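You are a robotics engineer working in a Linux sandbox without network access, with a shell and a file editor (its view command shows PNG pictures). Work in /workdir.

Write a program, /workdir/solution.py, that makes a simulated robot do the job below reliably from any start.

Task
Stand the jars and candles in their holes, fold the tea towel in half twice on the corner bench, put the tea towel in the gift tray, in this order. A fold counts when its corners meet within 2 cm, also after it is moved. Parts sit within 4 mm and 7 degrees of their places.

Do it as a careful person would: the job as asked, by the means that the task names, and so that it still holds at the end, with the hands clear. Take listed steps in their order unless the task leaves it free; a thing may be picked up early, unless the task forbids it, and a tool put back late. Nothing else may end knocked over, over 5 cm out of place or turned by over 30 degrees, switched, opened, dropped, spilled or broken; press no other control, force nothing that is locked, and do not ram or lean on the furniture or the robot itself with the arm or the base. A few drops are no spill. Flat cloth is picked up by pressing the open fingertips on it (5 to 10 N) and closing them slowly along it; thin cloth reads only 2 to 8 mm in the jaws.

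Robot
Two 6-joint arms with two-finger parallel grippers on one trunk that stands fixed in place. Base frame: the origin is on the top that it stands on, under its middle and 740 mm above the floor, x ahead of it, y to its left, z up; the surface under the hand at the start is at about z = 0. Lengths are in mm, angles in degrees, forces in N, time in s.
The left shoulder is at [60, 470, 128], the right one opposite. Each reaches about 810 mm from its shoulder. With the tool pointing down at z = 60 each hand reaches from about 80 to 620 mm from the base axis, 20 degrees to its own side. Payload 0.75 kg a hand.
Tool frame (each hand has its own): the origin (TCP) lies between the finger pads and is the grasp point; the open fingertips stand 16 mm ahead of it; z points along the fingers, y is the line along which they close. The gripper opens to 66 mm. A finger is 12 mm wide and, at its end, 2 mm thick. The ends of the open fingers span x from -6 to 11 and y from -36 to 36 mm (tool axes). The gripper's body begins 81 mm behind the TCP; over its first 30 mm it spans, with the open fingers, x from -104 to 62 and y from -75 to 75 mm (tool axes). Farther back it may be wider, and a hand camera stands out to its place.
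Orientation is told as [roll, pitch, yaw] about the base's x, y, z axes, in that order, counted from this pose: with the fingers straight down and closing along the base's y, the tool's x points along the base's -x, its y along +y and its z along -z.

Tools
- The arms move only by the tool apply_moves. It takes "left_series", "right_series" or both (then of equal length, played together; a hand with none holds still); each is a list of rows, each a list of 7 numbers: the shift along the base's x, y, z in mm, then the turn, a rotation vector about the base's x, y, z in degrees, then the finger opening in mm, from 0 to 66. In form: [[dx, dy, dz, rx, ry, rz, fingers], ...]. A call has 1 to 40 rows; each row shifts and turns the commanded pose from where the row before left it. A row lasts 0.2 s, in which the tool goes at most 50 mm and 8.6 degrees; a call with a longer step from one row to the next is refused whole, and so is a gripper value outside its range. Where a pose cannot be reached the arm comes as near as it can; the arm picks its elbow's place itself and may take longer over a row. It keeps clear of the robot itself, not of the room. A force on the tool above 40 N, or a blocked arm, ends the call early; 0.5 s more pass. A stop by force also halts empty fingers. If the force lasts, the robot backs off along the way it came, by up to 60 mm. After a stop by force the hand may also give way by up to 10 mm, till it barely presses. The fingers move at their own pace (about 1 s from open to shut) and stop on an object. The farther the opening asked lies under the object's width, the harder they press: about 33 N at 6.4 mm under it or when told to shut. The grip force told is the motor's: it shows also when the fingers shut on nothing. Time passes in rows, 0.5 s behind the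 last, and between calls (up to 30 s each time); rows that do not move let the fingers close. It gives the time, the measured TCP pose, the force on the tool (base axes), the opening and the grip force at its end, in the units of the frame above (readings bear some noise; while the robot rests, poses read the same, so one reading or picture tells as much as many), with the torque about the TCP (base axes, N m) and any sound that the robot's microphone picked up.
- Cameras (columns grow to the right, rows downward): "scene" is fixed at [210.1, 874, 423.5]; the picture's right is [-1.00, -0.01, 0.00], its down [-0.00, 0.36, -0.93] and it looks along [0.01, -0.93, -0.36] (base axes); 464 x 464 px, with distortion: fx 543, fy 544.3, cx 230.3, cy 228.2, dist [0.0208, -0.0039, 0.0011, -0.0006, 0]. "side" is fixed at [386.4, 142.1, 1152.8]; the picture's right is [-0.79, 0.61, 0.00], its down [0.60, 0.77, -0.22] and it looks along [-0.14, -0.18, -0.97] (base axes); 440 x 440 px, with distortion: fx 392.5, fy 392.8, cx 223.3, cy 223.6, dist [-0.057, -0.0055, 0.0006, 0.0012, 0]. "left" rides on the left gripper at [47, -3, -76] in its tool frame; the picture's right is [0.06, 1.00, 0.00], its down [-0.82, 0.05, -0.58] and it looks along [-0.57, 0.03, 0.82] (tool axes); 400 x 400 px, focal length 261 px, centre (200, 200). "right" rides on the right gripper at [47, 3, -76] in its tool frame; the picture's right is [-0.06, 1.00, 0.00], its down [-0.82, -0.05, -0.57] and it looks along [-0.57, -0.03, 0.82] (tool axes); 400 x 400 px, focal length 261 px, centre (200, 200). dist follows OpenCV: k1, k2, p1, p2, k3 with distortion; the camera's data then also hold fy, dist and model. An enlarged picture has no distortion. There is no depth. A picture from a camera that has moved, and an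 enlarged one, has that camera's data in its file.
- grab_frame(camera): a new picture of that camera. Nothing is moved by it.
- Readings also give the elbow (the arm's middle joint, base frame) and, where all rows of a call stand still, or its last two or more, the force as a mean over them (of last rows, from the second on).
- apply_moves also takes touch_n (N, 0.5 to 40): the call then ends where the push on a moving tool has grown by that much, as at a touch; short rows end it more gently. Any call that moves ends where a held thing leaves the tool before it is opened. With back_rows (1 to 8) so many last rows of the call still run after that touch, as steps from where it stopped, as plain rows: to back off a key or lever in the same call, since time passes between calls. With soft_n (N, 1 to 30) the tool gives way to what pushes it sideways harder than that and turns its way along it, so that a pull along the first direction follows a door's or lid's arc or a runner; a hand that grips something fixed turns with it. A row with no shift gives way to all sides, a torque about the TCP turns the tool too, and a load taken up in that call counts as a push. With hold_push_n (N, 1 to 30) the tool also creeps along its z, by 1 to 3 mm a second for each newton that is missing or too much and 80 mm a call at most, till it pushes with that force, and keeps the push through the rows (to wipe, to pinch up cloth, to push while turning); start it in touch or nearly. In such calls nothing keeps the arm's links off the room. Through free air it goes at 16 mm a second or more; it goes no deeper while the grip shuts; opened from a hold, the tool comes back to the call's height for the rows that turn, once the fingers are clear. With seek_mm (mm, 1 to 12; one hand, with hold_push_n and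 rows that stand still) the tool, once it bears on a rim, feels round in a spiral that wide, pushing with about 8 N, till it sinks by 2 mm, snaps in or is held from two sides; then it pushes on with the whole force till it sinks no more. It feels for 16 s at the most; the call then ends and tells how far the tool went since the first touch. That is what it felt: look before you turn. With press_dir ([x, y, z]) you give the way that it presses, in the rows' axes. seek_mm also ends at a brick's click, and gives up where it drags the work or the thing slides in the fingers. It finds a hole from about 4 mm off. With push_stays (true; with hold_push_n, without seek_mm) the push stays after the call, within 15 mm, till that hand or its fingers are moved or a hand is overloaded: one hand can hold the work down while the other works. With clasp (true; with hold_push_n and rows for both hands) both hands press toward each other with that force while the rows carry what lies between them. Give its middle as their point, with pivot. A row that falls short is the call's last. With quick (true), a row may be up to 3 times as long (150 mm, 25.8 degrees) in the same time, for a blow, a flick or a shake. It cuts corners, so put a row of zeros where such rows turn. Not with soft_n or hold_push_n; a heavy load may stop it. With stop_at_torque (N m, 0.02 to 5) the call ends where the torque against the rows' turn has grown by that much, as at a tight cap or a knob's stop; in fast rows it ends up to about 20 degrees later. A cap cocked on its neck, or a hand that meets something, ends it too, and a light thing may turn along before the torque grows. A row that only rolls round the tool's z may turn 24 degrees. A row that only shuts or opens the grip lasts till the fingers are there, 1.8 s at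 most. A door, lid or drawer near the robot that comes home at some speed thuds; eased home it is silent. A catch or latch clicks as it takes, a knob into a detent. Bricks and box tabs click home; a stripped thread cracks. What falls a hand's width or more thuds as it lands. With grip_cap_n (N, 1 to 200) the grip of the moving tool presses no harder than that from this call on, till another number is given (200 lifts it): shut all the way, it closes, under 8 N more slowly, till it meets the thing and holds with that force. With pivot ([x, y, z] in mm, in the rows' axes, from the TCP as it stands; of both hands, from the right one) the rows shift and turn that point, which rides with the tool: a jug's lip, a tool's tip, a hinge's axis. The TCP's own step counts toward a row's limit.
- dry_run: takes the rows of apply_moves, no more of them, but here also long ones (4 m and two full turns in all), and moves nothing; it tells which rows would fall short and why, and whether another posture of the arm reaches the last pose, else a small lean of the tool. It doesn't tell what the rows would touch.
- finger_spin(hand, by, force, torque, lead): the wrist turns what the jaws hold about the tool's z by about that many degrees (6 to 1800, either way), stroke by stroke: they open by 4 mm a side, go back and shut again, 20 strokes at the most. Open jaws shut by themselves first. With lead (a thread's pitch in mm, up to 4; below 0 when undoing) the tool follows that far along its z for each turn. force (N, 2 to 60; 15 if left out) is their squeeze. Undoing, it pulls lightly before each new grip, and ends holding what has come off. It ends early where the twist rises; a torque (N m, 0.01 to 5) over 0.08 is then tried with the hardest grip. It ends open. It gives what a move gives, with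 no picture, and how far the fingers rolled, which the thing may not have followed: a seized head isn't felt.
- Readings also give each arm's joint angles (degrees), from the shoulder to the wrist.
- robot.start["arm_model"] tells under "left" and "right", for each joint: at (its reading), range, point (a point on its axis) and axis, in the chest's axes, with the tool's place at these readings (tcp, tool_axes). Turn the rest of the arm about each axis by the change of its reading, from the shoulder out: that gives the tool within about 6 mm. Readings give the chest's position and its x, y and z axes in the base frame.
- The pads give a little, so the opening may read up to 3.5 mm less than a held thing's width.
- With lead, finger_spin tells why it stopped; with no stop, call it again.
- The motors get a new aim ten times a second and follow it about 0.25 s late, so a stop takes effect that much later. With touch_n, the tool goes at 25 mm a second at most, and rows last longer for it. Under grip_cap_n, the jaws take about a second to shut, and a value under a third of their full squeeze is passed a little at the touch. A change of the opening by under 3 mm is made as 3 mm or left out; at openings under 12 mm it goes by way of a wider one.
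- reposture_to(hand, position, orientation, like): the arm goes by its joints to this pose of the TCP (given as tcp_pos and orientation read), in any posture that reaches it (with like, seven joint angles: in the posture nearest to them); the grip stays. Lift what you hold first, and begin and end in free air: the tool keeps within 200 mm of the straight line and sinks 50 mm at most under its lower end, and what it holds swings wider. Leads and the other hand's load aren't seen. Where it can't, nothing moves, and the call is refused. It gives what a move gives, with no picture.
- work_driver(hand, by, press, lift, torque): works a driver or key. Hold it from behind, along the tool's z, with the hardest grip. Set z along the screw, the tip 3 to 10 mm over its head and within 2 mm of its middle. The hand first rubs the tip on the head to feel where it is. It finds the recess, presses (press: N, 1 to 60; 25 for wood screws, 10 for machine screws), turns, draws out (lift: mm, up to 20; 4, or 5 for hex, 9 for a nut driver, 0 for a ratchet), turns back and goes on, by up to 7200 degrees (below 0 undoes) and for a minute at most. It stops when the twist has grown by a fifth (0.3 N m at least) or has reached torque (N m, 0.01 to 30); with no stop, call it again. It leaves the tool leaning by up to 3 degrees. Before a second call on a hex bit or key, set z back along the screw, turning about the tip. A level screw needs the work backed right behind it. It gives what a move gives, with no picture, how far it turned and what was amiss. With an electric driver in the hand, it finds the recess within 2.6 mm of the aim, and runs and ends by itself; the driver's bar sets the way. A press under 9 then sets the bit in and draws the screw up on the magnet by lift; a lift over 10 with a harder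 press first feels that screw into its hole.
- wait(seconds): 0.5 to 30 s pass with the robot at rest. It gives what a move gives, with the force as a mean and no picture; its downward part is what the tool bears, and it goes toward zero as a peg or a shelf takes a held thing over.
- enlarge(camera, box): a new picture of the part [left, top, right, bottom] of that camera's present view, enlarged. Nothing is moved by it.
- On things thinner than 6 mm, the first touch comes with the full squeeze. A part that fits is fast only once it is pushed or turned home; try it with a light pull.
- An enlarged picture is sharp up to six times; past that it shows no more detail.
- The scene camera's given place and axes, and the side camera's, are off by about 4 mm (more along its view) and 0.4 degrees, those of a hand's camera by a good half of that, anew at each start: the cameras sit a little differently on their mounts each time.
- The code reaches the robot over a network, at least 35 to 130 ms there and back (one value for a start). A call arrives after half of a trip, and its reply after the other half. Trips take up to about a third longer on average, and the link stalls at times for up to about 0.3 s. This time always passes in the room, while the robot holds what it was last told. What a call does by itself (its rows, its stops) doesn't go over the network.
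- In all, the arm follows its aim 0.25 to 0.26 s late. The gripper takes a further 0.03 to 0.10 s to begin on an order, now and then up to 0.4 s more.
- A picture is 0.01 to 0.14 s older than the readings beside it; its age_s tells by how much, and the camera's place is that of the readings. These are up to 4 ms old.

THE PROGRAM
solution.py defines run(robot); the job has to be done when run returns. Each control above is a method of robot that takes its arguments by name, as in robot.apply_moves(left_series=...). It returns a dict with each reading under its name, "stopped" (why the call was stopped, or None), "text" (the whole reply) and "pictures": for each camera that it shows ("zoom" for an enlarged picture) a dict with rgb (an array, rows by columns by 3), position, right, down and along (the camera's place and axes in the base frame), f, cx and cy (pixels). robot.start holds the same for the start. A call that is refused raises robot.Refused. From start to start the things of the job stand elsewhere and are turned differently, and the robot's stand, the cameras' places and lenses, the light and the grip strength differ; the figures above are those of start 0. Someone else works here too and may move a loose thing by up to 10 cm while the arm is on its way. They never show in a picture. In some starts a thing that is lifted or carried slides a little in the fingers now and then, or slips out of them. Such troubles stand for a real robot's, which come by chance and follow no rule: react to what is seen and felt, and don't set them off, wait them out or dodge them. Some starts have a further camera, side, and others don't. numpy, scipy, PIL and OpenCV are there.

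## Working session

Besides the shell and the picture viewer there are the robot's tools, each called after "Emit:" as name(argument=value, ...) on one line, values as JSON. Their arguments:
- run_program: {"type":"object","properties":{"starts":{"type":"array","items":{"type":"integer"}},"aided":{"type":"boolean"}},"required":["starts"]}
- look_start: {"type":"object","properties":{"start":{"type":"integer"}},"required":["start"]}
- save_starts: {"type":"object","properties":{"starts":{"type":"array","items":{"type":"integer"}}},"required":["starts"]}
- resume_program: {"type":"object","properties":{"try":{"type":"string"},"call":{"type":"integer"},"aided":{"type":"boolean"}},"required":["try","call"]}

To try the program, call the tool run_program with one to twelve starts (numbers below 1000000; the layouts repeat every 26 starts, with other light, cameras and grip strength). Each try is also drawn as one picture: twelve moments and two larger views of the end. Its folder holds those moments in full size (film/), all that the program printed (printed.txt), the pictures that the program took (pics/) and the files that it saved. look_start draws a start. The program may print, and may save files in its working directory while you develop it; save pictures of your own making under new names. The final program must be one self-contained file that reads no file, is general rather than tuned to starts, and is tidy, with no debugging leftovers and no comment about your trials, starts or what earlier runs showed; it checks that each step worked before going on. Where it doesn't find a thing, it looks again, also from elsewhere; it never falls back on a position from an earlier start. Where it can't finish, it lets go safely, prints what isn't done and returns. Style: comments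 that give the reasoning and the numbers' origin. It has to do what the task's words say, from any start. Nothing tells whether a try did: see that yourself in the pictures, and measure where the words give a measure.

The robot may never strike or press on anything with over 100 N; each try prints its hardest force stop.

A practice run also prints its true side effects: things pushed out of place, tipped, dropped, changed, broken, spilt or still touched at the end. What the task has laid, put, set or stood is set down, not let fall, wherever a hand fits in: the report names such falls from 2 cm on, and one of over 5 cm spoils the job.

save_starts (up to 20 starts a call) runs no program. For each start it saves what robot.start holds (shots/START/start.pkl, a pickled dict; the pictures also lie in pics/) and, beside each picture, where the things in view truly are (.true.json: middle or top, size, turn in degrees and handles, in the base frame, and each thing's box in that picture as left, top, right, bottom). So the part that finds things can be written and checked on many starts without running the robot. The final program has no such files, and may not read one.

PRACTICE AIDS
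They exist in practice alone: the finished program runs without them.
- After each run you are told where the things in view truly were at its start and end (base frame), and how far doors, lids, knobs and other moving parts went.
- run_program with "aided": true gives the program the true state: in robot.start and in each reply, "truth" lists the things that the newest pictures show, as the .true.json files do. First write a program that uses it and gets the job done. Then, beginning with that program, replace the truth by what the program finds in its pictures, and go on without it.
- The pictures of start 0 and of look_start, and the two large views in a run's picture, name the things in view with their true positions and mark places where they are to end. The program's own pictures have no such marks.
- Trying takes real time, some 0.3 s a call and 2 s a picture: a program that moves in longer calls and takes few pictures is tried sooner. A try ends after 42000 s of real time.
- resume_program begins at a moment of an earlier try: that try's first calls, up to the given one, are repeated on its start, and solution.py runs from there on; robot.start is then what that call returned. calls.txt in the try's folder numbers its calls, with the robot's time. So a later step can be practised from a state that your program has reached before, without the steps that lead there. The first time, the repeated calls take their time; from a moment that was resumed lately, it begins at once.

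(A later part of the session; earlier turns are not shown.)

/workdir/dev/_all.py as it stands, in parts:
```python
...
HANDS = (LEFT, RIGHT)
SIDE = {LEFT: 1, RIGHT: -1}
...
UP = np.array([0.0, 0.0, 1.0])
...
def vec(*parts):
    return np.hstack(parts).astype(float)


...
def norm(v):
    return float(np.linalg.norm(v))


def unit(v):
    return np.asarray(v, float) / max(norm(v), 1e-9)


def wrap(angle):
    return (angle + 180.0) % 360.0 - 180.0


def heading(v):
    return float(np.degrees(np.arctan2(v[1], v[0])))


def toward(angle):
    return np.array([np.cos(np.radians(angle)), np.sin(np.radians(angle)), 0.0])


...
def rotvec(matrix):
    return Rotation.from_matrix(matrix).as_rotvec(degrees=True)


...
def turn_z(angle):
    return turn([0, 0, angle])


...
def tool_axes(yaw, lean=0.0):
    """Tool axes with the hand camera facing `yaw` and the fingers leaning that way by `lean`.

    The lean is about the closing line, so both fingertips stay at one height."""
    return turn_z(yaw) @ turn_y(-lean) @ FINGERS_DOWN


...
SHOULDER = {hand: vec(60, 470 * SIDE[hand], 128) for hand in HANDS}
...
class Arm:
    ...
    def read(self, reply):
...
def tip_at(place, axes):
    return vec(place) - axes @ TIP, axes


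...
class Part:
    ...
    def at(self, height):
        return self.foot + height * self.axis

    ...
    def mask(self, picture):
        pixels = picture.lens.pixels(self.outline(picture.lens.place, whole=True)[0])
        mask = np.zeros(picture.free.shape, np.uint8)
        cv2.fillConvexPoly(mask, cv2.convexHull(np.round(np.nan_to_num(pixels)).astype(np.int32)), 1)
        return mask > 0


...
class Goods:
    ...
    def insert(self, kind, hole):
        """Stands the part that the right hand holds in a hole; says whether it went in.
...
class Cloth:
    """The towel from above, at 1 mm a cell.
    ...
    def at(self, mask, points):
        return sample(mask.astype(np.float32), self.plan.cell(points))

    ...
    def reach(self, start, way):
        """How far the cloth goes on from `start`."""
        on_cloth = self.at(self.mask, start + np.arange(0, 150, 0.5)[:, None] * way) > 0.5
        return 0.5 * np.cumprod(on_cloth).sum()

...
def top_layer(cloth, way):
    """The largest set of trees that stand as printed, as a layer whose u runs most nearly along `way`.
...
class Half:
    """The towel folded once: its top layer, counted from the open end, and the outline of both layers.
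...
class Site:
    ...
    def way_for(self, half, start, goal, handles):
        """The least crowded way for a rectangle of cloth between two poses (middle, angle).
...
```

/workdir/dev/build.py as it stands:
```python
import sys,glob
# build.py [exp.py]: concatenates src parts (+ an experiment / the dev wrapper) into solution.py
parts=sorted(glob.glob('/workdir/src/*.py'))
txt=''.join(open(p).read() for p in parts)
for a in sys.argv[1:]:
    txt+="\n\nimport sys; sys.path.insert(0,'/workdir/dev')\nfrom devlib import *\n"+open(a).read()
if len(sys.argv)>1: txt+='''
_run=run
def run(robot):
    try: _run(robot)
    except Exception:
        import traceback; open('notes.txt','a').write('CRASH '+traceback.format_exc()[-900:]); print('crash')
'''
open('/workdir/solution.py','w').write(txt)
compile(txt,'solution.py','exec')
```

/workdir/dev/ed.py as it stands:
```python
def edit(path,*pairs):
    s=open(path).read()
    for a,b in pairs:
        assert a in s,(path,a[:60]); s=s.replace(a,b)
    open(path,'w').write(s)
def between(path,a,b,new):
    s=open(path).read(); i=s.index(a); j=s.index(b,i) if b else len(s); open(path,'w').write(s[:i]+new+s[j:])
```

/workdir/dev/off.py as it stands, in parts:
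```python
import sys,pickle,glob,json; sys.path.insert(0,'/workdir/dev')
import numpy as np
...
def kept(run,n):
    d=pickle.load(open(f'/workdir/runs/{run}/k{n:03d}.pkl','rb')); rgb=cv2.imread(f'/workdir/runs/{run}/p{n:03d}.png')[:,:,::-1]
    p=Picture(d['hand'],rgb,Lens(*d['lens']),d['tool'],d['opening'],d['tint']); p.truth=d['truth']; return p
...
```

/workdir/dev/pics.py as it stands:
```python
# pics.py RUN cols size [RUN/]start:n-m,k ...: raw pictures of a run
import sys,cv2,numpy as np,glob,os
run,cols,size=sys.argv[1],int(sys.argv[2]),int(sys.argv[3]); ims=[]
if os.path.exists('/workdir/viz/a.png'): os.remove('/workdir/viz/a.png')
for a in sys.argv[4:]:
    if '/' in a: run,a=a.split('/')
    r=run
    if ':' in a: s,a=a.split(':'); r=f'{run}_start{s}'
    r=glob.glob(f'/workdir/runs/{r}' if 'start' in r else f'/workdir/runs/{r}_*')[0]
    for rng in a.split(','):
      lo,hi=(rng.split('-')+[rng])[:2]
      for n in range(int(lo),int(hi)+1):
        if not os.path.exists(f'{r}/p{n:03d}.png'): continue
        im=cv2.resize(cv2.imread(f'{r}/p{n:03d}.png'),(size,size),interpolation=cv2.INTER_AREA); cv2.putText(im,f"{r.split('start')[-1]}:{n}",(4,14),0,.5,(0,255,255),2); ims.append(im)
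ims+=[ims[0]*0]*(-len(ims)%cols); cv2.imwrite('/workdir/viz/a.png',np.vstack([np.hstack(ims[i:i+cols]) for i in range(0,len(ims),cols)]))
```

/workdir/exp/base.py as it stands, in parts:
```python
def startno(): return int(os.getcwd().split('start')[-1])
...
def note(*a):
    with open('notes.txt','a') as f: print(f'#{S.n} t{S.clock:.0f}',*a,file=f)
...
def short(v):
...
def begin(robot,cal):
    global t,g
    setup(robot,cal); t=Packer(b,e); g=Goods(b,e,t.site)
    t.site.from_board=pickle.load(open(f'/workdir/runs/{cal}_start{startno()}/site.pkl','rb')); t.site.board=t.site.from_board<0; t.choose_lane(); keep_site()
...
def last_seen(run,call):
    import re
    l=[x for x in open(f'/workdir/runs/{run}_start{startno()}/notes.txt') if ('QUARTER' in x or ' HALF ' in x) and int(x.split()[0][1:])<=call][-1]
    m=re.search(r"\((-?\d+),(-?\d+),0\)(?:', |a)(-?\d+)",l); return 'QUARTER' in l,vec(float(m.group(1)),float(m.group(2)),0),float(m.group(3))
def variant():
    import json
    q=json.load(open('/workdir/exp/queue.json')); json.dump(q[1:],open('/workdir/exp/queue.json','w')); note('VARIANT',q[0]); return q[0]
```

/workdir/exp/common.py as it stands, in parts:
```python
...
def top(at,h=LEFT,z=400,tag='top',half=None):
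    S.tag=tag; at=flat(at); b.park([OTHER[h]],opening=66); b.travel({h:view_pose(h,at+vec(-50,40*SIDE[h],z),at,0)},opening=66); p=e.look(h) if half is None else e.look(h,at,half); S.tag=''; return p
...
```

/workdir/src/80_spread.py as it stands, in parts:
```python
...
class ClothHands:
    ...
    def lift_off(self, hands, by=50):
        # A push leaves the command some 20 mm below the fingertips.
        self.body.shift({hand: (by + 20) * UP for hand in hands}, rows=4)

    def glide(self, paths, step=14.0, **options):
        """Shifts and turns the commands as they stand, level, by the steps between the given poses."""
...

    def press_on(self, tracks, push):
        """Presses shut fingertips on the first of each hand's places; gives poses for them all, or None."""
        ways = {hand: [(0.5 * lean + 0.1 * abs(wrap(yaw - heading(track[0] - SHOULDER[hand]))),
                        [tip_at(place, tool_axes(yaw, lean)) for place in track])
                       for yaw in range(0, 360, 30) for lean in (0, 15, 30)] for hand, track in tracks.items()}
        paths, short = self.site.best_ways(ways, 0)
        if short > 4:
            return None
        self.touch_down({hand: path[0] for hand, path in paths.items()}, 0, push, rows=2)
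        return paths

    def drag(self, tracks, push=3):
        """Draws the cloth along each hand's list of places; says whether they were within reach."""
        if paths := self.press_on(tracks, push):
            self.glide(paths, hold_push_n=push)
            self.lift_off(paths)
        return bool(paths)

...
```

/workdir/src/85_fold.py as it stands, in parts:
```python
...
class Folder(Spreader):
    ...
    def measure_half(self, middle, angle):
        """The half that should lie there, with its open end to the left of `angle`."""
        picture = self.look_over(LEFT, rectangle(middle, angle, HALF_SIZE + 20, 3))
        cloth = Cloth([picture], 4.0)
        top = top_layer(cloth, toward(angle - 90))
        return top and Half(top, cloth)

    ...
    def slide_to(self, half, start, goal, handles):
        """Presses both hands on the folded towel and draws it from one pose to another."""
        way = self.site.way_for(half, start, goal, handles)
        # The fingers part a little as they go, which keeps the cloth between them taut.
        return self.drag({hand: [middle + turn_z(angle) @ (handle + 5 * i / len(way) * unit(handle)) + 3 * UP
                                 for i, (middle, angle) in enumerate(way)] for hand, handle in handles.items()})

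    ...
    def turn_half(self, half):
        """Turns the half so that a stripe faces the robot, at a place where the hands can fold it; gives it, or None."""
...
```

```bash
cd /workdir && grep -v "stand_up\|wick_up\|inspect\|sight" runs/148_start81/notes.txt | sed -n '/ROOM/,$p' | sed 's/ open .*//' | cut -c1-165; grep "sight\|HALF\|QUARTER" runs/148_start82/notes.txt | cut -c1-190
```

```text
#43 t83 ROOM [ 385.5 -252.5  182.9] [ 352.8 -355.   184.3] board 240 gap 65
#117 t199 STOP stopped in row 5 (right hand): the held thing left the tool; the commanded pose is now the
#385 t571 PARTS DONE
#390 t578 LOOK [106, 107, 108, 109] (412,101,2) (337,-28,1) (376,-146,1) (478,27,1) gaps [149, 200, 99, 124, 249, 151]
#396 t598 pull_apart Cloth [C-1(491,24,0)L123..C-1(320,56,0)L86] -> True
#401 t604 LOOK [110, 111, 112, 113] (506,144,1) (290,39,1) (139,-71,1) (486,-34,1) gaps [240, 348, 179, 186, 425, 209]
#411 t638 hang_out [C1(498,123,0)L140,C-1(503,-28,0)L369] -> True
#416 t643 LOOK [114, 115, 116, 117] (452,144,1) (220,154,3) (202,-116,1) (521,-112,11) gaps [232, 319, 265, 270, 360, 401]
#416 t643 FLAT {l:Layer(200,24,0)a-1.9n13s3.3, r:Layer(204,20,0)a-1.2n13s3.3} up ears [6, 0]
#426 t675 hang_out [C-1(211,136,0)L294,C1(199,-98,0)L297] -> True
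#431 t680 LOOK [118, 119, 120, 121] (216,147,1) (466,146,8) (438,-113,4) (242,-121,13) gaps [250, 196, 269, 260, 341, 348]
#441 t713 hang_out [C-1(211,129,0)L249,C1(226,-110,0)L273] -> True
#446 t718 LOOK [122, 123, 124, 125] (462,158,2) (200,135,3) (212,-138,1) (457,-91,12) gaps [263, 249, 249, 273, 387, 342]
#446 t718 FLAT {l:Layer(200,1,0)a3.0n13s2.3, r:Layer(204,-2,0)a3.5n14s2.0} up ears [1, 0]
#456 t752 hang_out [C-1(195,117,0)L263,C1(207,-120,0)L261] -> True
#461 t757 LOOK [126, 127, 128, 129] (199,126,1) (462,147,4) (447,-120,5) (234,-144,10) gaps [263, 214, 272, 267, 349, 369]
#461 t757 FLAT {l:Layer(209,-8,0)a4.8n10s-1.9, r:Layer(212,-11,0)a5.5n12s-1.3} down ears [0, 3]
#468 t778 open_ear right Layer(212,-11,0)a5.5n12s-1.3 -> True
#473 t784 LOOK [130, 131, 132, 133] (199,126,1) (462,147,4) (447,-120,5) (231,-147,6) gaps [263, 217, 274, 267, 349, 373]
#473 t784 FLAT {l:Layer(209,-9,0)a4.9n10s-2.1, r:Layer(212,-10,0)a5.4n12s-1.6} down ears [0, 0]
#483 t818 hang_out [C-1(194,106,0)L332,C1(223,-128,0)L217] -> True
#488 t823 LOOK [134, 135, 136, 137] (462,157,2) (199,118,3) (228,-155,1) (446,-89,3) gaps [265, 227, 246, 274, 390, 322]
#488 t823 FLAT {l:Layer(207,-15,0)a6.1n11s0.5, r:Layer(212,-18,0)a6.6n13s1.0} up ears [2, 0]
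#495 t839 stretch {l:(215,103,0), r:(499,-100,0)} 15.3 -> None
#500 t845 LOOK [138, 139, 140, 141] (463,154,2) (200,124,3) (235,-148,1) (450,-90,2) gaps [264, 222, 244, 274, 378, 329]
#500 t845 FLAT {l:Layer(211,-9,0)a5.6n11s-3.0, r:Layer(217,-10,0)a5.5n14s-0.4} up ears [0, 2]
#513 t881 fold_across {l:Layer(211,-9,0)a5.6n11s-3.0, r:Layer(217,-10,0)a5.5n14s-0.4} -> (305,20,0)
#515 t886 HALF [144] Half(298,19,0)a0 n9 miss16 off3.0 c198/190 (209,161,1) (205,154,5) (211,-122,4) (206,-117,1) gaps [9, 7, 278, 276, 283, 271]
#523 t915 HALF [145] Half(336,52,0)a-85 n9 miss8 off2.0 c195/194 (465,162,1) (461,163,6) (198,131,3) (200,131,1) gaps [6, 2, 266, 264, 268, 263]
#532 t932 SLIP ['fold_again', 'fold_over', 'sweep'] 65.9 0.0
#534 t935 set_down -> None
#536 t939 HALF [148] Half(337,51,0)a-85 n8 miss41 off1.8 c196/179 (467,160,1) (462,162,6) (196,123,3) (198,123,1) gaps [7, 2, 271, 268, 273, 266]
#541 t946 LOOK [149, 150, 151, 152] (467,160,1) (462,162,6) (196,123,3) (198,123,1) gaps [7, 2, 271, 268, 273, 266]
#546 t964 STOP stopped in row 8 (left hand): the held thing left the tool; the commanded pose is now the 
#552 t980 hang_out [C-1(438,159,0)L194,C1(209,127,0)L140] -> True
#557 t985 LOOK [153, 154, 155, 156] (278,25,1) (455,118,11) (438,-111,7) (434,-84,4) gaps [200, 27, 190, 229, 210, 203]
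#557 t985 pull_apart Cloth [C-1(285,11,0)L224..C1(374,-97,0)L145] -> False
#568 t1024 shake_out Cloth [C-1(285,11,0)L224..C1(374,-97,0)L145] -> True
#573 t1031 LOOK [157, 158, 159, 160] (311,179,1) (458,152,15) (322,-25,1) (281,-5,1) gaps [150, 45, 186, 223, 204, 237]
#579 t1047 pull_apart Cloth [C-1(297,160,0)L61..C1(533,114,0)L82] -> True
#584 t1053 LOOK [161, 162, 163, 164] (192,148,1) (416,148,24) (352,-85,4) (204,-45,1) gaps [225, 153, 193, 242, 282, 287]
#590 t1070 pull_apart Cloth [C-1(186,129,0)L226..C-1(409,-53,0)L82] -> True
#595 t1076 LOOK [165, 166, 167, 168] (158,140,1) (363,127,24) (336,-105,3) (152,-48,1) gaps [206, 192, 188, 234, 302, 275]
#601 t1093 pull_apart Cloth [C-1(150,122,0)L208..C-1(348,-108,0)L56] -> True
#606 t1099 LOOK [169, 170, 171, 172] (192,150,1) (419,148,19) (355,-98,6) (186,-42,1) gaps [227, 178, 192, 254, 296, 301]
#616 t1139 shake_out Cloth [C-1(184,131,0)L229..C-1(367,-98,0)L50] -> True
#621 t1146 LOOK [173, 174, 175, 176] (180,-93,1) (334,42,3) (468,141,17) (283,38,1) gaps [204, 212, 166, 167, 371, 51]
#627 t1163 pull_apart Cloth [C-1(195,-103,0)L144,C1(307,98,0)L228] -> True
#632 t1169 LOOK [177, 178, 179, 180] (130,-51,1) (317,58,3) (458,156,12) (266,52,5) gaps [216, 218, 170, 171, 388, 51]
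#632 t1169 pull_apart Cloth [C-1(141,-64,0)L156,C1(283,111,0)L221] -> False
#642 t1206 shake_out Cloth [C-1(141,-64,0)L156,C1(283,111,0)L221] -> True
#647 t1212 LOOK [181, 182, 183, 184] (474,147,3) (235,-12,3) (169,18,2) (348,68,45) gaps [287, 190, 154, 72, 331, 144]
#653 t1229 pull_apart Cloth [C-1(182,4,0)L53] -> True
#658 t1236 LOOK [185, 186, 187, 188] (466,144,6) (212,-55,11) (127,-37,2) (332,55,39) gaps [322, 227, 164, 87, 384, 165]
#658 t1236 pull_apart Cloth [C-1(133,-49,0)L60] -> False
#668 t1273 shake_out Cloth [C-1(133,-49,0)L60] -> True
#668 t1273 ABORT
#389 t639 sight [111] -> {l:(9,-2,0), r:(0,-3,0)} open (459,153,5) (204,132,2) (219,-137,1) (448,-121,6) gaps [255, 229, 274, 269, 376, 351]
#401 t672 HALF [112] Half(296,26,0)a-2 n9 miss8 off-3.0 c198/197 (204,160,1) (202,160,5) (200,-110,1) (205,-114,1) gaps [4, 6, 274, 270, 270, 274]
#409 t698 HALF [113] Half(353,50,0)a-83 n8 miss9 off0.2 c194/198 (457,162,1) (458,163,4) (216,121,1) (215,115,2) gaps [3, 6, 246, 245, 244, 247]
#412 t702 sight [115] -> {l:(4,-2,0), r:(5,-4,0)} open (457,162,1) (458,163,4) (216,121,1) (215,115,2) gaps [3, 6, 246, 245, 244, 247]
#435 t737 sight [117] -> {l:(3,-4,0), r:(2,-6,0)} open (469,163,1) (470,164,4) (334,134,132) (332,142,122) gaps [3, 12, 183, 189, 190, 182]
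#441 t751 QUARTER [118] ('(412,60,0)', 8, 144, 200, 0.93) (472,163,1) (473,165,5) (470,157,7) (447,164,6) gaps [4, 24, 25, 8, 8, 26]
#449 t771 QUARTER [119] ('(403,47,0)', -78, 143, 200, 0.94) (514,-9,1) (515,-8,5) (505,-5,8) (509,16,7) gaps [4, 21, 26, 10, 12, 24]
#481 t834 QUARTER [122] ('(393,-418,0)', 237, 143, 206, 0.91) (348,-311,7) (342,-309,11) (361,-312,13) (338,-326,11) gaps [7, 27, 18, 19, 14, 17]
#499 t868 QUARTER [126] ('(336,-326,0)', 232, 142, 204, 0.92) (300,-217,7) (295,-214,11) (313,-219,13) (290,-231,11) gaps [7, 26, 17, 18, 14, 17]
```

```bash
cd /workdir && python3 dev/pics.py 148 4 370 82:112,113,114,116,117,118 81:145,148 80:165,166 84:128,131
```

```text
(no output)
```

View /workdir/viz/a.png

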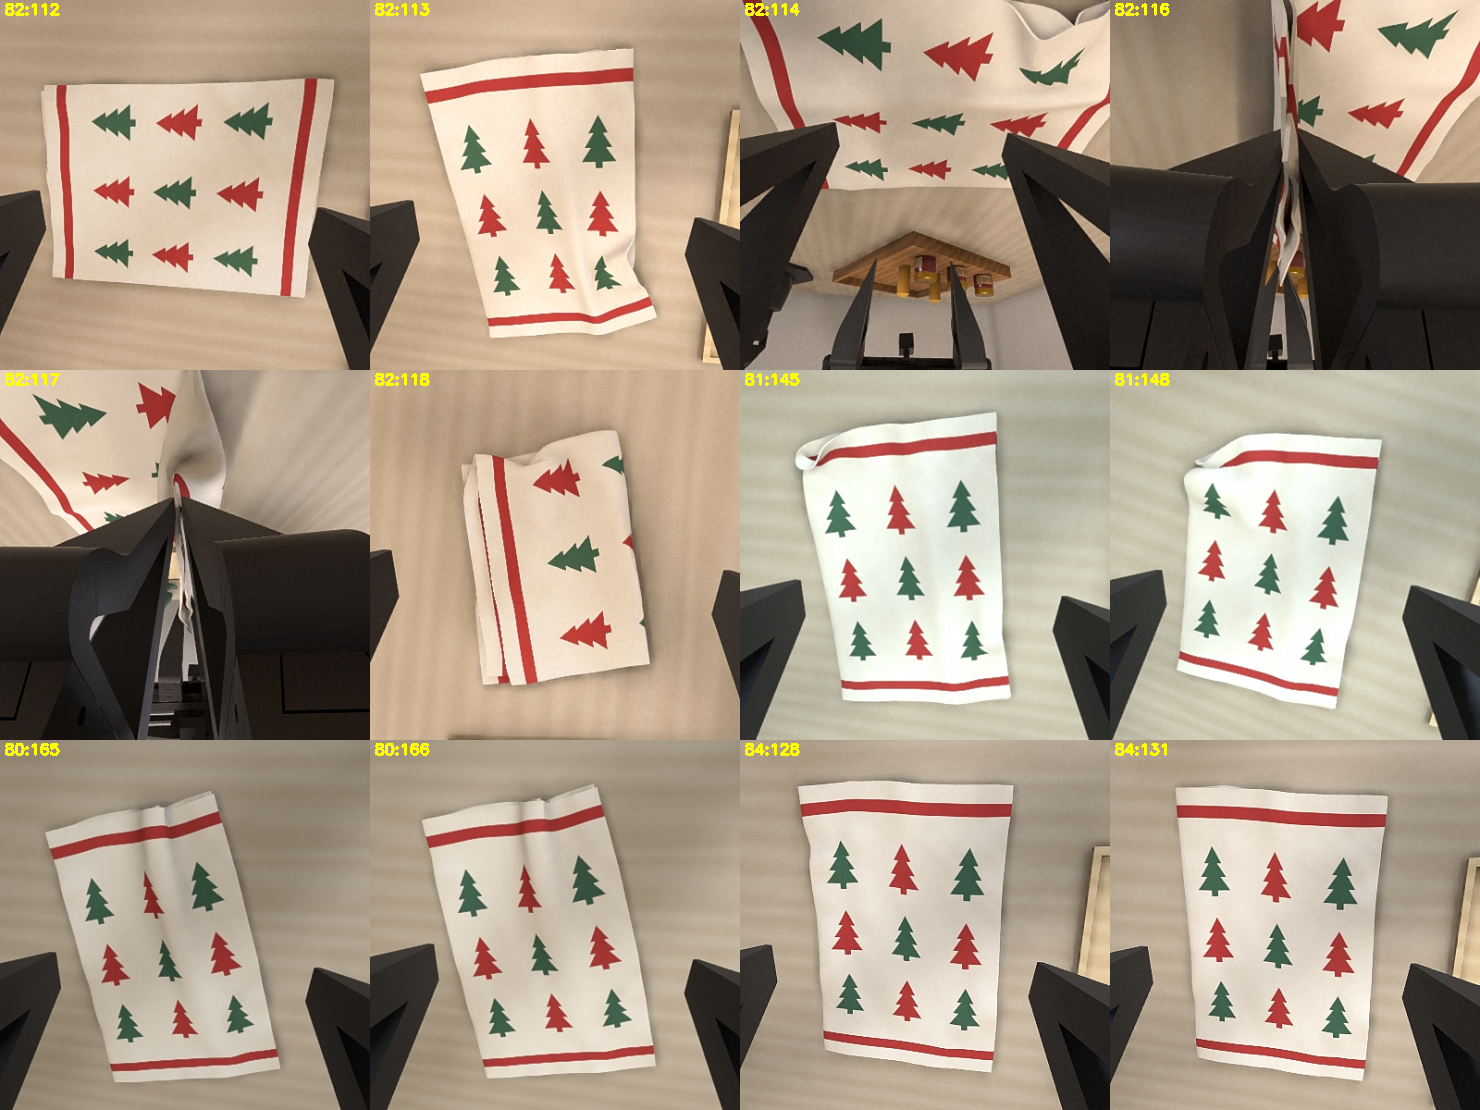

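```bash
cd /workdir && cat > dev/t110.py <<'EOF'
import sys,re,glob,numpy as np
def C(l):
    m=re.findall(r"\((-?\d+),(-?\d+),(-?\d+)\)",l[l.rfind('->') if False else 0:l.rfind(' gaps')]); return np.array(m[-4:],float)
for d in sorted(sum([glob.glob(f'/workdir/runs/{r}_start*') for r in sys.argv[1:]],[])):
    try: L=open(d+'/notes.txt').read().split('\n')
    except: continue
    for i,l in enumerate(L):
        if ' fold_over ' in l and 'QUARTER' in L[i+1]:
            s=[x for x in L[:i] if ' sight ' in x][-2:]
            if len(s)<2 or 'gaps' not in s[0]: continue
            a=np.radians(float(re.search(r"\)a(-?\d+)",l).group(1))+90); R=np.array([[np.cos(a),np.sin(a),0],[-np.sin(a),np.cos(a),0],[0,0,1]])
            A,B,Q=C(s[0])@R.T,C(s[1])@R.T,C(L[i+1])@R.T
            f=lambda v:'(%3d,%3d)'%tuple(v)
            lo,hi=(2,3) if B[2,0]>B[3,0] else (3,2)
            print(d.split('/')[-1],'w%d'%(A[0,0]-A[2,0]),'c3-c2 before',f((A[3]-A[2])[:2]),'z',A[2:,2],'at90(z,y)',f((B[3]-B[2])[[2,1]]),'after',f((Q[3]-Q[2])[:2]),'| c1,c2,c3 - c0',f((Q[1]-Q[0])[:2]),f((Q[2]-Q[0])[:2]),f((Q[3]-Q[0])[:2]),'max %d'%max(np.linalg.norm(p-q) for p in Q for q in Q))
EOF
python3 dev/t110.py 130 131 132 133 134 135 146 148; python3 dev/pics.py 148 4 370 81:144,146,147 82:115
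```

```text
133_start18 w275 c3-c2 before ( 10,  0) z [2. 1.] at90(z,y) (-10,  5) after (-20,  4) | c1,c2,c3 - c0 (-10, 11) ( -8,  4) (-28,  9) max 31
134_start52 w258 c3-c2 before ( -2, -3) z [1. 1.] at90(z,y) (  1, -6) after ( -3, -4) | c1,c2,c3 - c0 (  2,  0) (  5, -3) (  2, -8) max 11
134_start53 w261 c3-c2 before ( -2, -4) z [2. 2.] at90(z,y) (  1, -2) after ( -3, -3) | c1,c2,c3 - c0 (  4,  0) (  6,  0) (  2, -3) max 6
134_start56 w256 c3-c2 before (  9,-15) z [2. 7.] at90(z,y) (-31,  1) after (-62, -1) | c1,c2,c3 - c0 (  5,  0) (  3,  0) (-58, -1) max 66
134_start56 w-256 c3-c2 before ( -4,-12) z [2. 3.] at90(z,y) (  0,-11) after ( -5,-11) | c1,c2,c3 - c0 (  1, -6) (  7, -6) (  2,-18) max 21
134_start56 w277 c3-c2 before ( 23,-13) z [1. 6.] at90(z,y) (-27,-14) after (-33,-10) | c1,c2,c3 - c0 (-12, 13) (-10, 14) (-44,  4) max 45
134_start58 w258 c3-c2 before ( -2, -5) z [1. 1.] at90(z,y) (  2, -7) after ( -2, -8) | c1,c2,c3 - c0 (  3,  3) (  6, -4) (  3,-12) max 16
134_start60 w268 c3-c2 before ( -1, -2) z [4. 3.] at90(z,y) (  2, -3) after ( -1, -1) | c1,c2,c3 - c0 (  0,  0) ( -1, -5) ( -3, -6) max 9
134_start66 w257 c3-c2 before (  0, -5) z [3. 1.] at90(z,y) (-35,  4) after ( -5,  0) | c1,c2,c3 - c0 (  1,  0) (  7,-11) (  2,-11) max 13
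134_start67 w259 c3-c2 before ( -3, -2) z [2. 2.] at90(z,y) (  0,  1) after ( -4,  0) | c1,c2,c3 - c0 (  4,  0) (  3, -5) (  0, -5) max 10
134_start67 w260 c3-c2 before ( -1, -1) z [1. 1.] at90(z,y) (-31,  4) after ( -4,  3) | c1,c2,c3 - c0 (  0,  0) (  2, -9) ( -1, -6) max 16
134_start67 w-265 c3-c2 before ( -7, -4) z [ 3. 14.] at90(z,y) ( 11, -4) after ( -4, -1) | c1,c2,c3 - c0 (-17, -8) ( -2,  2) ( -7,  1) max 34
134_start69 w260 c3-c2 before ( -5, -2) z [2. 2.] at90(z,y) (  6, -9) after ( -2,  0) | c1,c2,c3 - c0 (  4, -3) (  4,-12) (  1,-12) max 13
134_start69 w-265 c3-c2 before (  1,  0) z [1. 2.] at90(z,y) (  1,  0) after (  2,  0) | c1,c2,c3 - c0 (-12, -9) (  3,  1) (  6,  1) max 33
146_start52 w262 c3-c2 before (  0, -4) z [1. 1.] at90(z,y) ( -2,  1) after ( -3,  1) | c1,c2,c3 - c0 (  3, -1) ( -2, -4) ( -6, -3) max 10
146_start61 w274 c3-c2 before (  1,  2) z [2. 1.] at90(z,y) (  0,  0) after (-12,  4) | c1,c2,c3 - c0 ( -3,  0) (  0, -2) (-12,  1) max 12
146_start62 w268 c3-c2 before ( -3, -2) z [2. 1.] at90(z,y) (  1, -2) after ( -4, -6) | c1,c2,c3 - c0 (  2, -2) (  9, -9) (  4,-16) max 18
146_start72 w257 c3-c2 before ( -3, -1) z [4. 4.] at90(z,y) (  2, -3) after ( -2, -2) | c1,c2,c3 - c0 (  4,  0) (  4, -3) (  1, -5) max 12
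146_start73 w254 c3-c2 before (  1, -2) z [3. 1.] at90(z,y) ( -6,  3) after ( -9,  4) | c1,c2,c3 - c0 (  1,  0) (  5, -4) ( -3,  0) max 10
146_start74 w253 c3-c2 before (  0,  0) z [2. 1.] at90(z,y) ( -1,  0) after ( -3, -2) | c1,c2,c3 - c0 (  1,  1) (  5,-13) (  2,-16) max 18
146_start75 w258 c3-c2 before (  0, -2) z [2. 1.] at90(z,y) ( -2,  0) after ( -9,  0) | c1,c2,c3 - c0 (  3, -3) (  6,-10) ( -2,-10) max 14
146_start77 w266 c3-c2 before ( -4, -6) z [3. 4.] at90(z,y) (  2, -3) after ( -4,  2) | c1,c2,c3 - c0 (  2, -1) (  2,  0) ( -1,  2) max 6
148_start79 w260 c3-c2 before ( -3, -1) z [3. 2.] at90(z,y) (  1,  1) after ( -3,  1) | c1,c2,c3 - c0 (  4, -1) (-11,  0) (-14,  2) max 18
148_start80 w266 c3-c2 before ( -3, -2) z [1. 1.] at90(z,y) (  0,  1) after ( -4, -1) | c1,c2,c3 - c0 (  1,  1) ( -2,  4) ( -6,  2) max 8
148_start82 w244 c3-c2 before ( -1, -5) z [1. 2.] at90(z,y) (-10,  8) after (-21,  9) | c1,c2,c3 - c0 (  1,  1) ( -2, -5) (-24,  4) max 26
148_start83 w266 c3-c2 before (  0, -2) z [4. 2.] at90(z,y) ( -3,  3) after ( -8,  0) | c1,c2,c3 - c0 (  3,  0) ( -1,  0) (-10,  0) max 13
148_start84 w268 c3-c2 before (  1, -5) z [2. 1.] at90(z,y) ( -4,  0) after (-12,  4) | c1,c2,c3 - c0 (  0,  2) (  0, -3) (-12,  0) max 13
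148_start85 w262 c3-c2 before ( -1, -4) z [2. 1.] at90(z,y) ( -1,  0) after ( -3,  0) | c1,c2,c3 - c0 (  1, -2) (  1, -6) ( -2, -5) max 8
148_start86 w270 c3-c2 before ( -1, -3) z [3. 2.] at90(z,y) (  0,  0) after ( -4,  1) | c1,c2,c3 - c0 (  0,  0) ( -1, -8) ( -5, -6) max 11
```

View /workdir/viz/a.png

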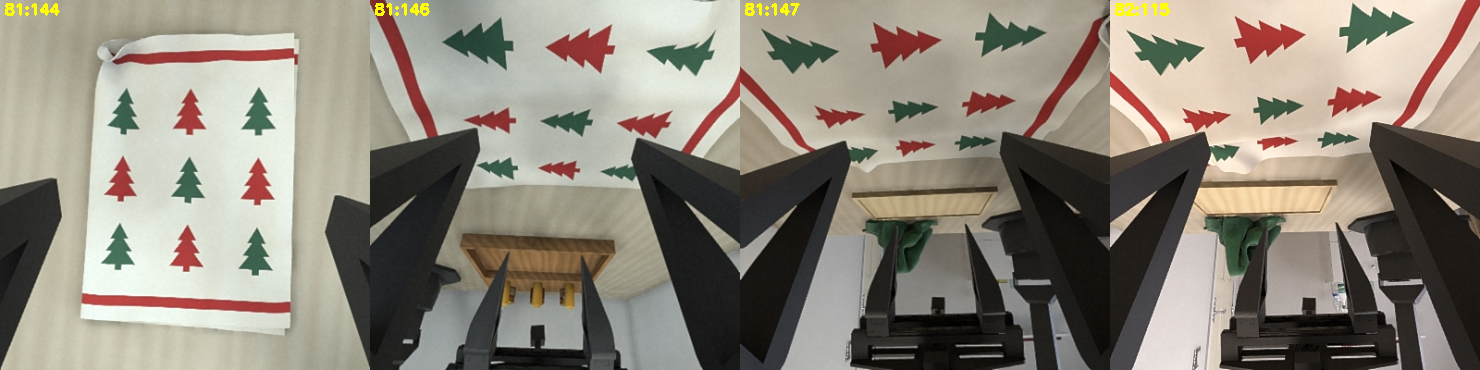

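```bash
cd /workdir; cat exp/e6.py
```

```text
def last_seen(run,call):
    import re
    l=[x for x in open(f'/workdir/runs/{run}_start{startno()}/notes.txt') if ('QUARTER' in x or ' HALF ' in x) and int(x.split()[0][1:])<=call][-1]
    m=re.search(r"\((-?\d+),(-?\d+),0\)(?:', |a)(-?\d+)",l); return 'QUARTER' in l,vec(float(m.group(1)),float(m.group(2)),0),float(m.group(3))
def run(robot):
    begin(robot,'128'); t.has_hung=True
    quarter,m,a=last_seen('128',{5:199,10:199,18:119}[startno()])
    t.stow(t.measure_quarter(m,a) if quarter else t.fold_again(t.measure_half(m,a+90))); note('END')
```

```bash
cd /workdir && cat > dev/t111.py <<'EOF'
import sys,re,os; sys.path.insert(0,'/workdir/dev')
from off import *
for d in sorted(sum([glob.glob(f'/workdir/runs/{r}_start*') for r in sys.argv[1:]],[])):
    r=d.split('/')[-1]
    for l in open(d+'/notes.txt'):
        m=re.search(r"HALF \[(\d+)\] Half\((-?\d+),(-?\d+),0\)a(-?\d+).*gaps \[\d+, \d+, (\d+), (\d+)",l)
        if m:
            cloth=Cloth([kept(r,int(m.group(1)))],4.0); top=top_layer(cloth,toward(float(m.group(4)))); h=Half(top,cloth)
            span=lambda s,w: cloth.reach(s,w)+cloth.reach(s,-w)
            print(r,m.group(1),'a',m.group(4),'n',len(top.own),'miss %2d'%h.miss,'true w',m.group(5),m.group(6),'|',[int(span(top.at(u,0),top.v)) for u in (15,30,97,170)],[int(span(top.at(97,v),top.u)) for v in (-110,0,110)],'area %.2f'%(cloth.mask.sum()/270/197))
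EOF
python3 dev/t111.py 146 148
```

```text
146_start52 98 a -1 n 9 miss  7 true w 274 273 | [276, 276, 275, 277] [199, 199, 199] area 1.03
146_start52 99 a -84 n 9 miss  6 true w 262 265 | [270, 271, 271, 275] [192, 187, 193] area 0.97
146_start52 102 a -84 n 9 miss  8 true w 263 266 | [270, 270, 268, 267] [194, 191, 191] area 0.97
146_start61 123 a -2 n 9 miss  6 true w 274 270 | [274, 274, 276, 278] [199, 197, 200] area 1.03
146_start61 124 a -91 n 9 miss  9 true w 274 271 | [274, 275, 273, 267] [195, 190, 195] area 0.98
146_start61 127 a -89 n 9 miss  7 true w 270 269 | [273, 274, 274, 272] [192, 191, 194] area 0.98
146_start61 128 a -94 n 9 miss  9 true w 272 271 | [275, 275, 276, 273] [191, 190, 196] area 0.98
146_start62 108 a -1 n 9 miss 11 true w 273 269 | [276, 278, 276, 277] [199, 195, 197] area 1.02
146_start62 109 a -77 n 9 miss  9 true w 265 264 | [274, 275, 279, 278] [193, 190, 194] area 1.00
146_start62 110 a -82 n 9 miss 18 true w 270 269 | [276, 277, 278, 279] [181, 189, 196] area 0.98
146_start62 111 a -85 n 9 miss 12 true w 272 271 | [278, 279, 279, 276] [193, 190, 194] area 1.00
146_start72 115 a -0 n 9 miss  2 true w 273 271 | [267, 266, 266, 273] [197, 196, 199] area 1.00
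146_start72 156 a -1 n 9 miss 11 true w 276 273 | [279, 279, 265, 273] [197, 197, 200] area 1.01
146_start72 157 a -87 n 9 miss  9 true w 265 265 | [274, 275, 273, 275] [193, 189, 190] area 0.98
146_start72 158 a -93 n 9 miss  7 true w 262 263 | [271, 274, 273, 275] [192, 189, 195] area 0.99
146_start73 111 a -1 n 9 miss  6 true w 271 273 | [273, 274, 276, 278] [198, 196, 197] area 1.02
146_start73 112 a -90 n 8 miss  3 true w 252 257 | [264, 267, 271, 276] [192, 186, 193] area 0.96
146_start73 115 a -90 n 8 miss  7 true w 253 258 | [261, 265, 266, 267] [193, 189, 193] area 0.96
146_start73 118 a -91 n 9 miss  5 true w 254 258 | [263, 266, 271, 279] [194, 187, 192] area 0.97
146_start74 103 a -1 n 9 miss 14 true w 271 272 | [279, 284, 281, 276] [199, 199, 199] area 1.05
146_start74 122 a -0 n 9 miss  6 true w 274 271 | [275, 276, 277, 281] [201, 201, 201] area 1.05
146_start74 123 a -88 n 8 miss  6 true w 254 254 | [262, 265, 269, 277] [196, 187, 194] area 0.97
146_start75 129 a -1 n 9 miss  7 true w 274 270 | [273, 274, 275, 276] [196, 196, 200] area 1.02
146_start75 130 a -89 n 9 miss  3 true w 257 261 | [266, 267, 270, 274] [190, 186, 190] area 0.96
146_start77 129 a -2 n 9 miss 13 true w 274 270 | [279, 279, 276, 278] [200, 195, 199] area 1.03
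146_start77 130 a -81 n 9 miss  8 true w 262 261 | [269, 274, 275, 279] [196, 189, 193] area 0.99
146_start77 131 a -82 n 9 miss  9 true w 260 261 | [269, 271, 272, 278] [193, 191, 195] area 0.99
146_start77 132 a -86 n 9 miss 11 true w 271 269 | [274, 279, 275, 278] [193, 189, 192] area 0.99
148_start79 112 a -1 n 9 miss 11 true w 275 272 | [281, 279, 276, 276] [199, 197, 199] area 1.03
148_start79 113 a -88 n 9 miss  9 true w 263 262 | [273, 275, 275, 278] [196, 188, 190] area 0.98
148_start79 114 a -93 n 9 miss  8 true w 265 265 | [273, 275, 273, 278] [193, 190, 193] area 0.99
148_start80 145 a -0 n 9 miss 17 true w 273 273 | [275, 285, 280, 276] [198, 198, 198] area 1.04
148_start80 164 a -1 n 9 miss  9 true w 274 274 | [277, 278, 273, 272] [198, 198, 199] area 1.02
148_start80 165 a -81 n 5 miss 41 true w 269 268 | [196, 272, 272, 276] [171, 184, 195] area 0.94
148_start80 166 a -81 n 8 miss 19 true w 269 267 | [256, 272, 271, 277] [173, 190, 195] area 0.96
148_start80 167 a -86 n 8 miss 17 true w 270 268 | [268, 274, 273, 278] [175, 190, 195] area 0.97
148_start81 144 a 0 n 9 miss 16 true w 278 276 | [281, 279, 279, 273] [190, 196, 199] area 1.02
148_start81 145 a -85 n 9 miss  8 true w 266 264 | [269, 271, 274, 272] [188, 187, 193] area 0.97
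148_start81 148 a -85 n 8 miss 40 true w 271 268 | [272, 272, 268, 246] [168, 189, 193] area 0.94
148_start82 112 a -2 n 9 miss  7 true w 274 270 | [273, 274, 273, 277] [197, 196, 199] area 1.01
148_start82 113 a -83 n 8 miss  9 true w 246 245 | [259, 266, 270, 275] [194, 180, 187] area 0.93
148_start83 116 a -1 n 9 miss 10 true w 275 274 | [279, 277, 276, 275] [197, 197, 200] area 1.02
148_start83 117 a -80 n 9 miss  5 true w 264 264 | [269, 271, 274, 273] [191, 186, 191] area 0.96
148_start83 118 a -87 n 9 miss  8 true w 266 268 | [271, 273, 273, 274] [191, 188, 192] area 0.98
148_start84 127 a -1 n 9 miss  7 true w 273 274 | [275, 275, 275, 274] [199, 196, 201] area 1.03
148_start84 128 a -92 n 9 miss  8 true w 267 269 | [271, 272, 274, 271] [196, 188, 196] area 0.98
148_start84 131 a -92 n 9 miss  5 true w 267 268 | [270, 271, 274, 275] [194, 190, 194] area 0.99
148_start85 101 a -1 n 9 miss  8 true w 274 273 | [276, 276, 273, 274] [200, 195, 198] area 1.02
148_start85 102 a -81 n 9 miss  7 true w 263 264 | [270, 273, 277, 276] [196, 185, 193] area 0.98
148_start85 103 a -81 n 9 miss  6 true w 262 263 | [267, 269, 274, 277] [195, 188, 194] area 0.98
148_start85 104 a -85 n 9 miss  6 true w 264 264 | [269, 271, 274, 277] [194, 188, 194] area 0.98
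148_start86 100 a -1 n 9 miss  8 true w 273 272 | [276, 278, 277, 279] [199, 198, 200] area 1.03
148_start86 101 a -86 n 9 miss  9 true w 274 271 | [277, 278, 275, 271] [198, 191, 193] area 0.99
148_start86 102 a -93 n 9 miss 10 true w 273 271 | [276, 279, 275, 273] [199, 191, 193] area 1.00
```

```bash
cd /workdir && cat > /tmp/e1.py <<'EOF'
import sys; sys.path.insert(0,'/workdir/dev')
from ed import *
edit('/workdir/src/80_spread.py',
('''    def press_on(self, tracks, push):
        """Presses shut fingertips on the first of each hand's places; gives poses for them all, or None."""
        ways = {hand: [(0.5 * lean + 0.1 * abs(wrap(yaw - heading(track[0] - SHOULDER[hand]))),
                        [tip_at(place, tool_axes(yaw, lean)) for place in track])
                       for yaw in range(0, 360, 30) for lean in (0, 15, 30)] for hand, track in tracks.items()}
''','''    def press_on(self, tracks, push, turned=0.0):
        """Presses shut fingertips on the first of each hand's places; gives poses for them all, or None.

        `turned` tells how far the cloth has turned at each. The fingers follow that as far as they can,
        or they would twist a ripple into it."""
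        ways = {hand: [(0.5 * lean + 0.1 * abs(wrap(yaw - heading(track[0] - SHOULDER[hand]))) + 30 * (1 - share),
                        [tip_at(place, tool_axes(along, lean)) for place, along in zip(track, yaw + share * turned * np.ones(len(track)))])
                       for yaw, lean, share in product(range(0, 360, 30), (0, 15, 30), (1, 0.5, 0) if np.any(turned) else [1])]
                for hand, track in tracks.items()}
'''),
("    def drag(self, tracks, push=3):","    def drag(self, tracks, turned=0.0, push=3):"),
("self.press_on(tracks, push):","self.press_on(tracks, push, turned):"))
edit('/workdir/src/85_fold.py',
("for i, (middle, angle) in enumerate(way)] for hand, handle in handles.items()})","for i, (middle, angle) in enumerate(way)] for hand, handle in handles.items()},\n                         vec([wrap(angle - start[1]) for _, angle in way]))"))
EOF
python3 /tmp/e1.py; grep -n "self.drag(" src/*.py | cut -c1-120
cat > exp/e10.py <<'EOF'
RUN='148'; CALL={82:401,80:582,85:354,81:515}
def spans(h,cloth):
    top=h.top; span=lambda s,w: cloth.reach(s,w)+cloth.reach(s,-w)
    return [int(span(top.at(u,0),top.v)) for u in (15,30,97,170)],[int(span(top.at(97,v),top.u)) for v in (-110,0,110)]
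_hi=Half.__init__
def hi(self,top,cloth): _hi(self,top,cloth); note('SPANS',*spans(self,cloth))
Half.__init__=hi
def run(robot):
    begin(robot,RUN); t.has_hung=True; v=variant()
    _,m,a=last_seen(RUN,CALL[startno()])
    half=t.measure_half(m,a+90)
    def slide_to(size,start,goal,handles):
        if 'handle' in v: handles={h:SIDE[h]*vec(v['handle'],0) for h in HANDS}
        way=t.site.way_for(size,start,goal,handles)
        tracks={hand:[middle+turn_z(angle)@(handle+v.get('part',5)*i/len(way)*unit(handle))+3*UP for i,(middle,angle) in enumerate(way)] for hand,handle in handles.items()}
        paths=t.press_on(tracks,v.get('push',3),v.get('share',1)*vec([wrap(angle-start[1]) for _,angle in way]))
        note('goal',short(goal[0]),goal[1],{h:(short(rotvec(p[-1][1]@p[0][1].T)),round(float(-p[0][1][2,2]),2)) for h,p in paths.items()},[short(w[0]) for w in way[::3]])
        t.glide(paths,step=v.get('step',14),hold_push_n=v.get('push',3)); t.lift_off(paths)
        t.measure_half(*goal); raise SystemExit
    t.slide_to=slide_to
    try: t.turn_half(half)
    except SystemExit: pass
EOF
echo '[{"share":1},{"share":1.3},{"share":1,"part":10}]' > exp/queue.json; python3 dev/build.py exp/base.py exp/e10.py && echo ok
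```

```text
src/80_spread.py:280:        return any(self.drag(tracks) for tracks in choices if max(norm(way[-1] - way[0]) for way in
src/80_spread.py:288:        return any(self.drag({hand: self.track(spot, goal)}) for hand in hands)
src/85_fold.py:135:        return self.drag({hand: [middle + turn_z(angle) @ (handle + 5 * i / len(way) * unit(handle)) 
ok
```

Emit:
resume_program(try="148_start82", call=401, aided=true)

```text
start 82: the program ran to its end; ended at 705 s after 10 calls; force stops 0; side effects: none; picture: runs/149_start82/film.png
truly, at the start (base frame, mm): gift tray middle [346.0, -276.0, 12.0], turned -30.0 degrees; jam jar middle [306.0, 314.0, 33.0], turned -88.0 degrees; jam jar middle [380.0, 317.0, 33.0], turned -88.0 degrees; jam jar middle [470.0, 308.0, 33.0], turned 18.0 degrees; beeswax candle middle [325.0, 258.0, 41.0], turned -3.0 degrees; beeswax candle middle [382.0, 249.0, 41.0], turned -88.0 degrees; beeswax candle middle [386.0, 195.0, 35.0], turned 107.0 degrees; tea towel middle [403.0, -7.0, 23.0], its own corners [[418.0, 100.0, 2.0], [356.0, -30.0, 1.0], [433.0, -119.0, 1.0], [487.0, 58.0, 1.0]], 24% lying open; corner bench top [350.0, -72.0, 0.0], turned -90.0 degrees; gift tray top [317.0, -325.0, 6.0], turned -30.0 degrees; plywood goods board middle [381.0, 285.0, 5.0], turned -88.0 degrees
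truly, at the end (base frame, mm): gift tray middle [406.0, -371.0, 12.0], turned -29.0 degrees; jam jar middle [465.0, -265.0, 33.0], turned 161.0 degrees; jam jar middle [531.0, -301.0, 33.0], turned 167.0 degrees; jam jar middle [399.0, -228.0, 33.0], turned -76.0 degrees; beeswax candle middle [370.0, -281.0, 41.0], turned -87.0 degrees; beeswax candle middle [436.0, -317.0, 41.0], turned -165.0 degrees; beeswax candle middle [501.0, -353.0, 41.0], turned 20.0 degrees; tea towel middle [350.0, 45.0, 2.0], its own corners [[481.0, 150.0, 1.0], [481.0, 151.0, 5.0], [210.0, 127.0, 1.0], [208.0, 121.0, 2.0]], 51% lying open; corner bench top [350.0, -72.0, 0.0], turned -90.0 degrees; gift tray top [378.0, -421.0, 6.0], turned -29.0 degrees; plywood goods board middle [381.0, 285.0, 5.0], turned -88.0 degrees
```

```bash
cd /workdir && cat runs/149_start82/notes.txt | cut -c1-260
```

```text
#0 t672 VARIANT {'share': 1}
#2 t676 SPANS [274, 275, 276, 276] [199, 198, 198]
#2 t676 HALF [1] Half(298,24,0)a-2 n9 miss8 off-3.0 c198/198 (204,160,1) (202,160,5) (200,-110,1) (205,-114,1) gaps [4, 6, 274, 270, 270, 274]
#6 t691 goal (350,50,0) 0 {'left': ('(0,0,-88)', 1.0), 'right': ('(0,0,-88)', 1.0)} ['(298,24,0)', '(290,20,0)', '(290,20,0)', '(300,0,0)', '(330,0,0)', '(350,10,0)', '(350,40,0)']
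#10 t705 SPANS [275, 275, 274, 277] [196, 192, 195]
#10 t705 HALF [2] Half(349,47,0)a-86 n9 miss8 off-3.0 c196/196 (481,150,1) (481,151,5) (210,127,1) (208,121,2) gaps [4, 6, 274, 272, 271, 274]
```

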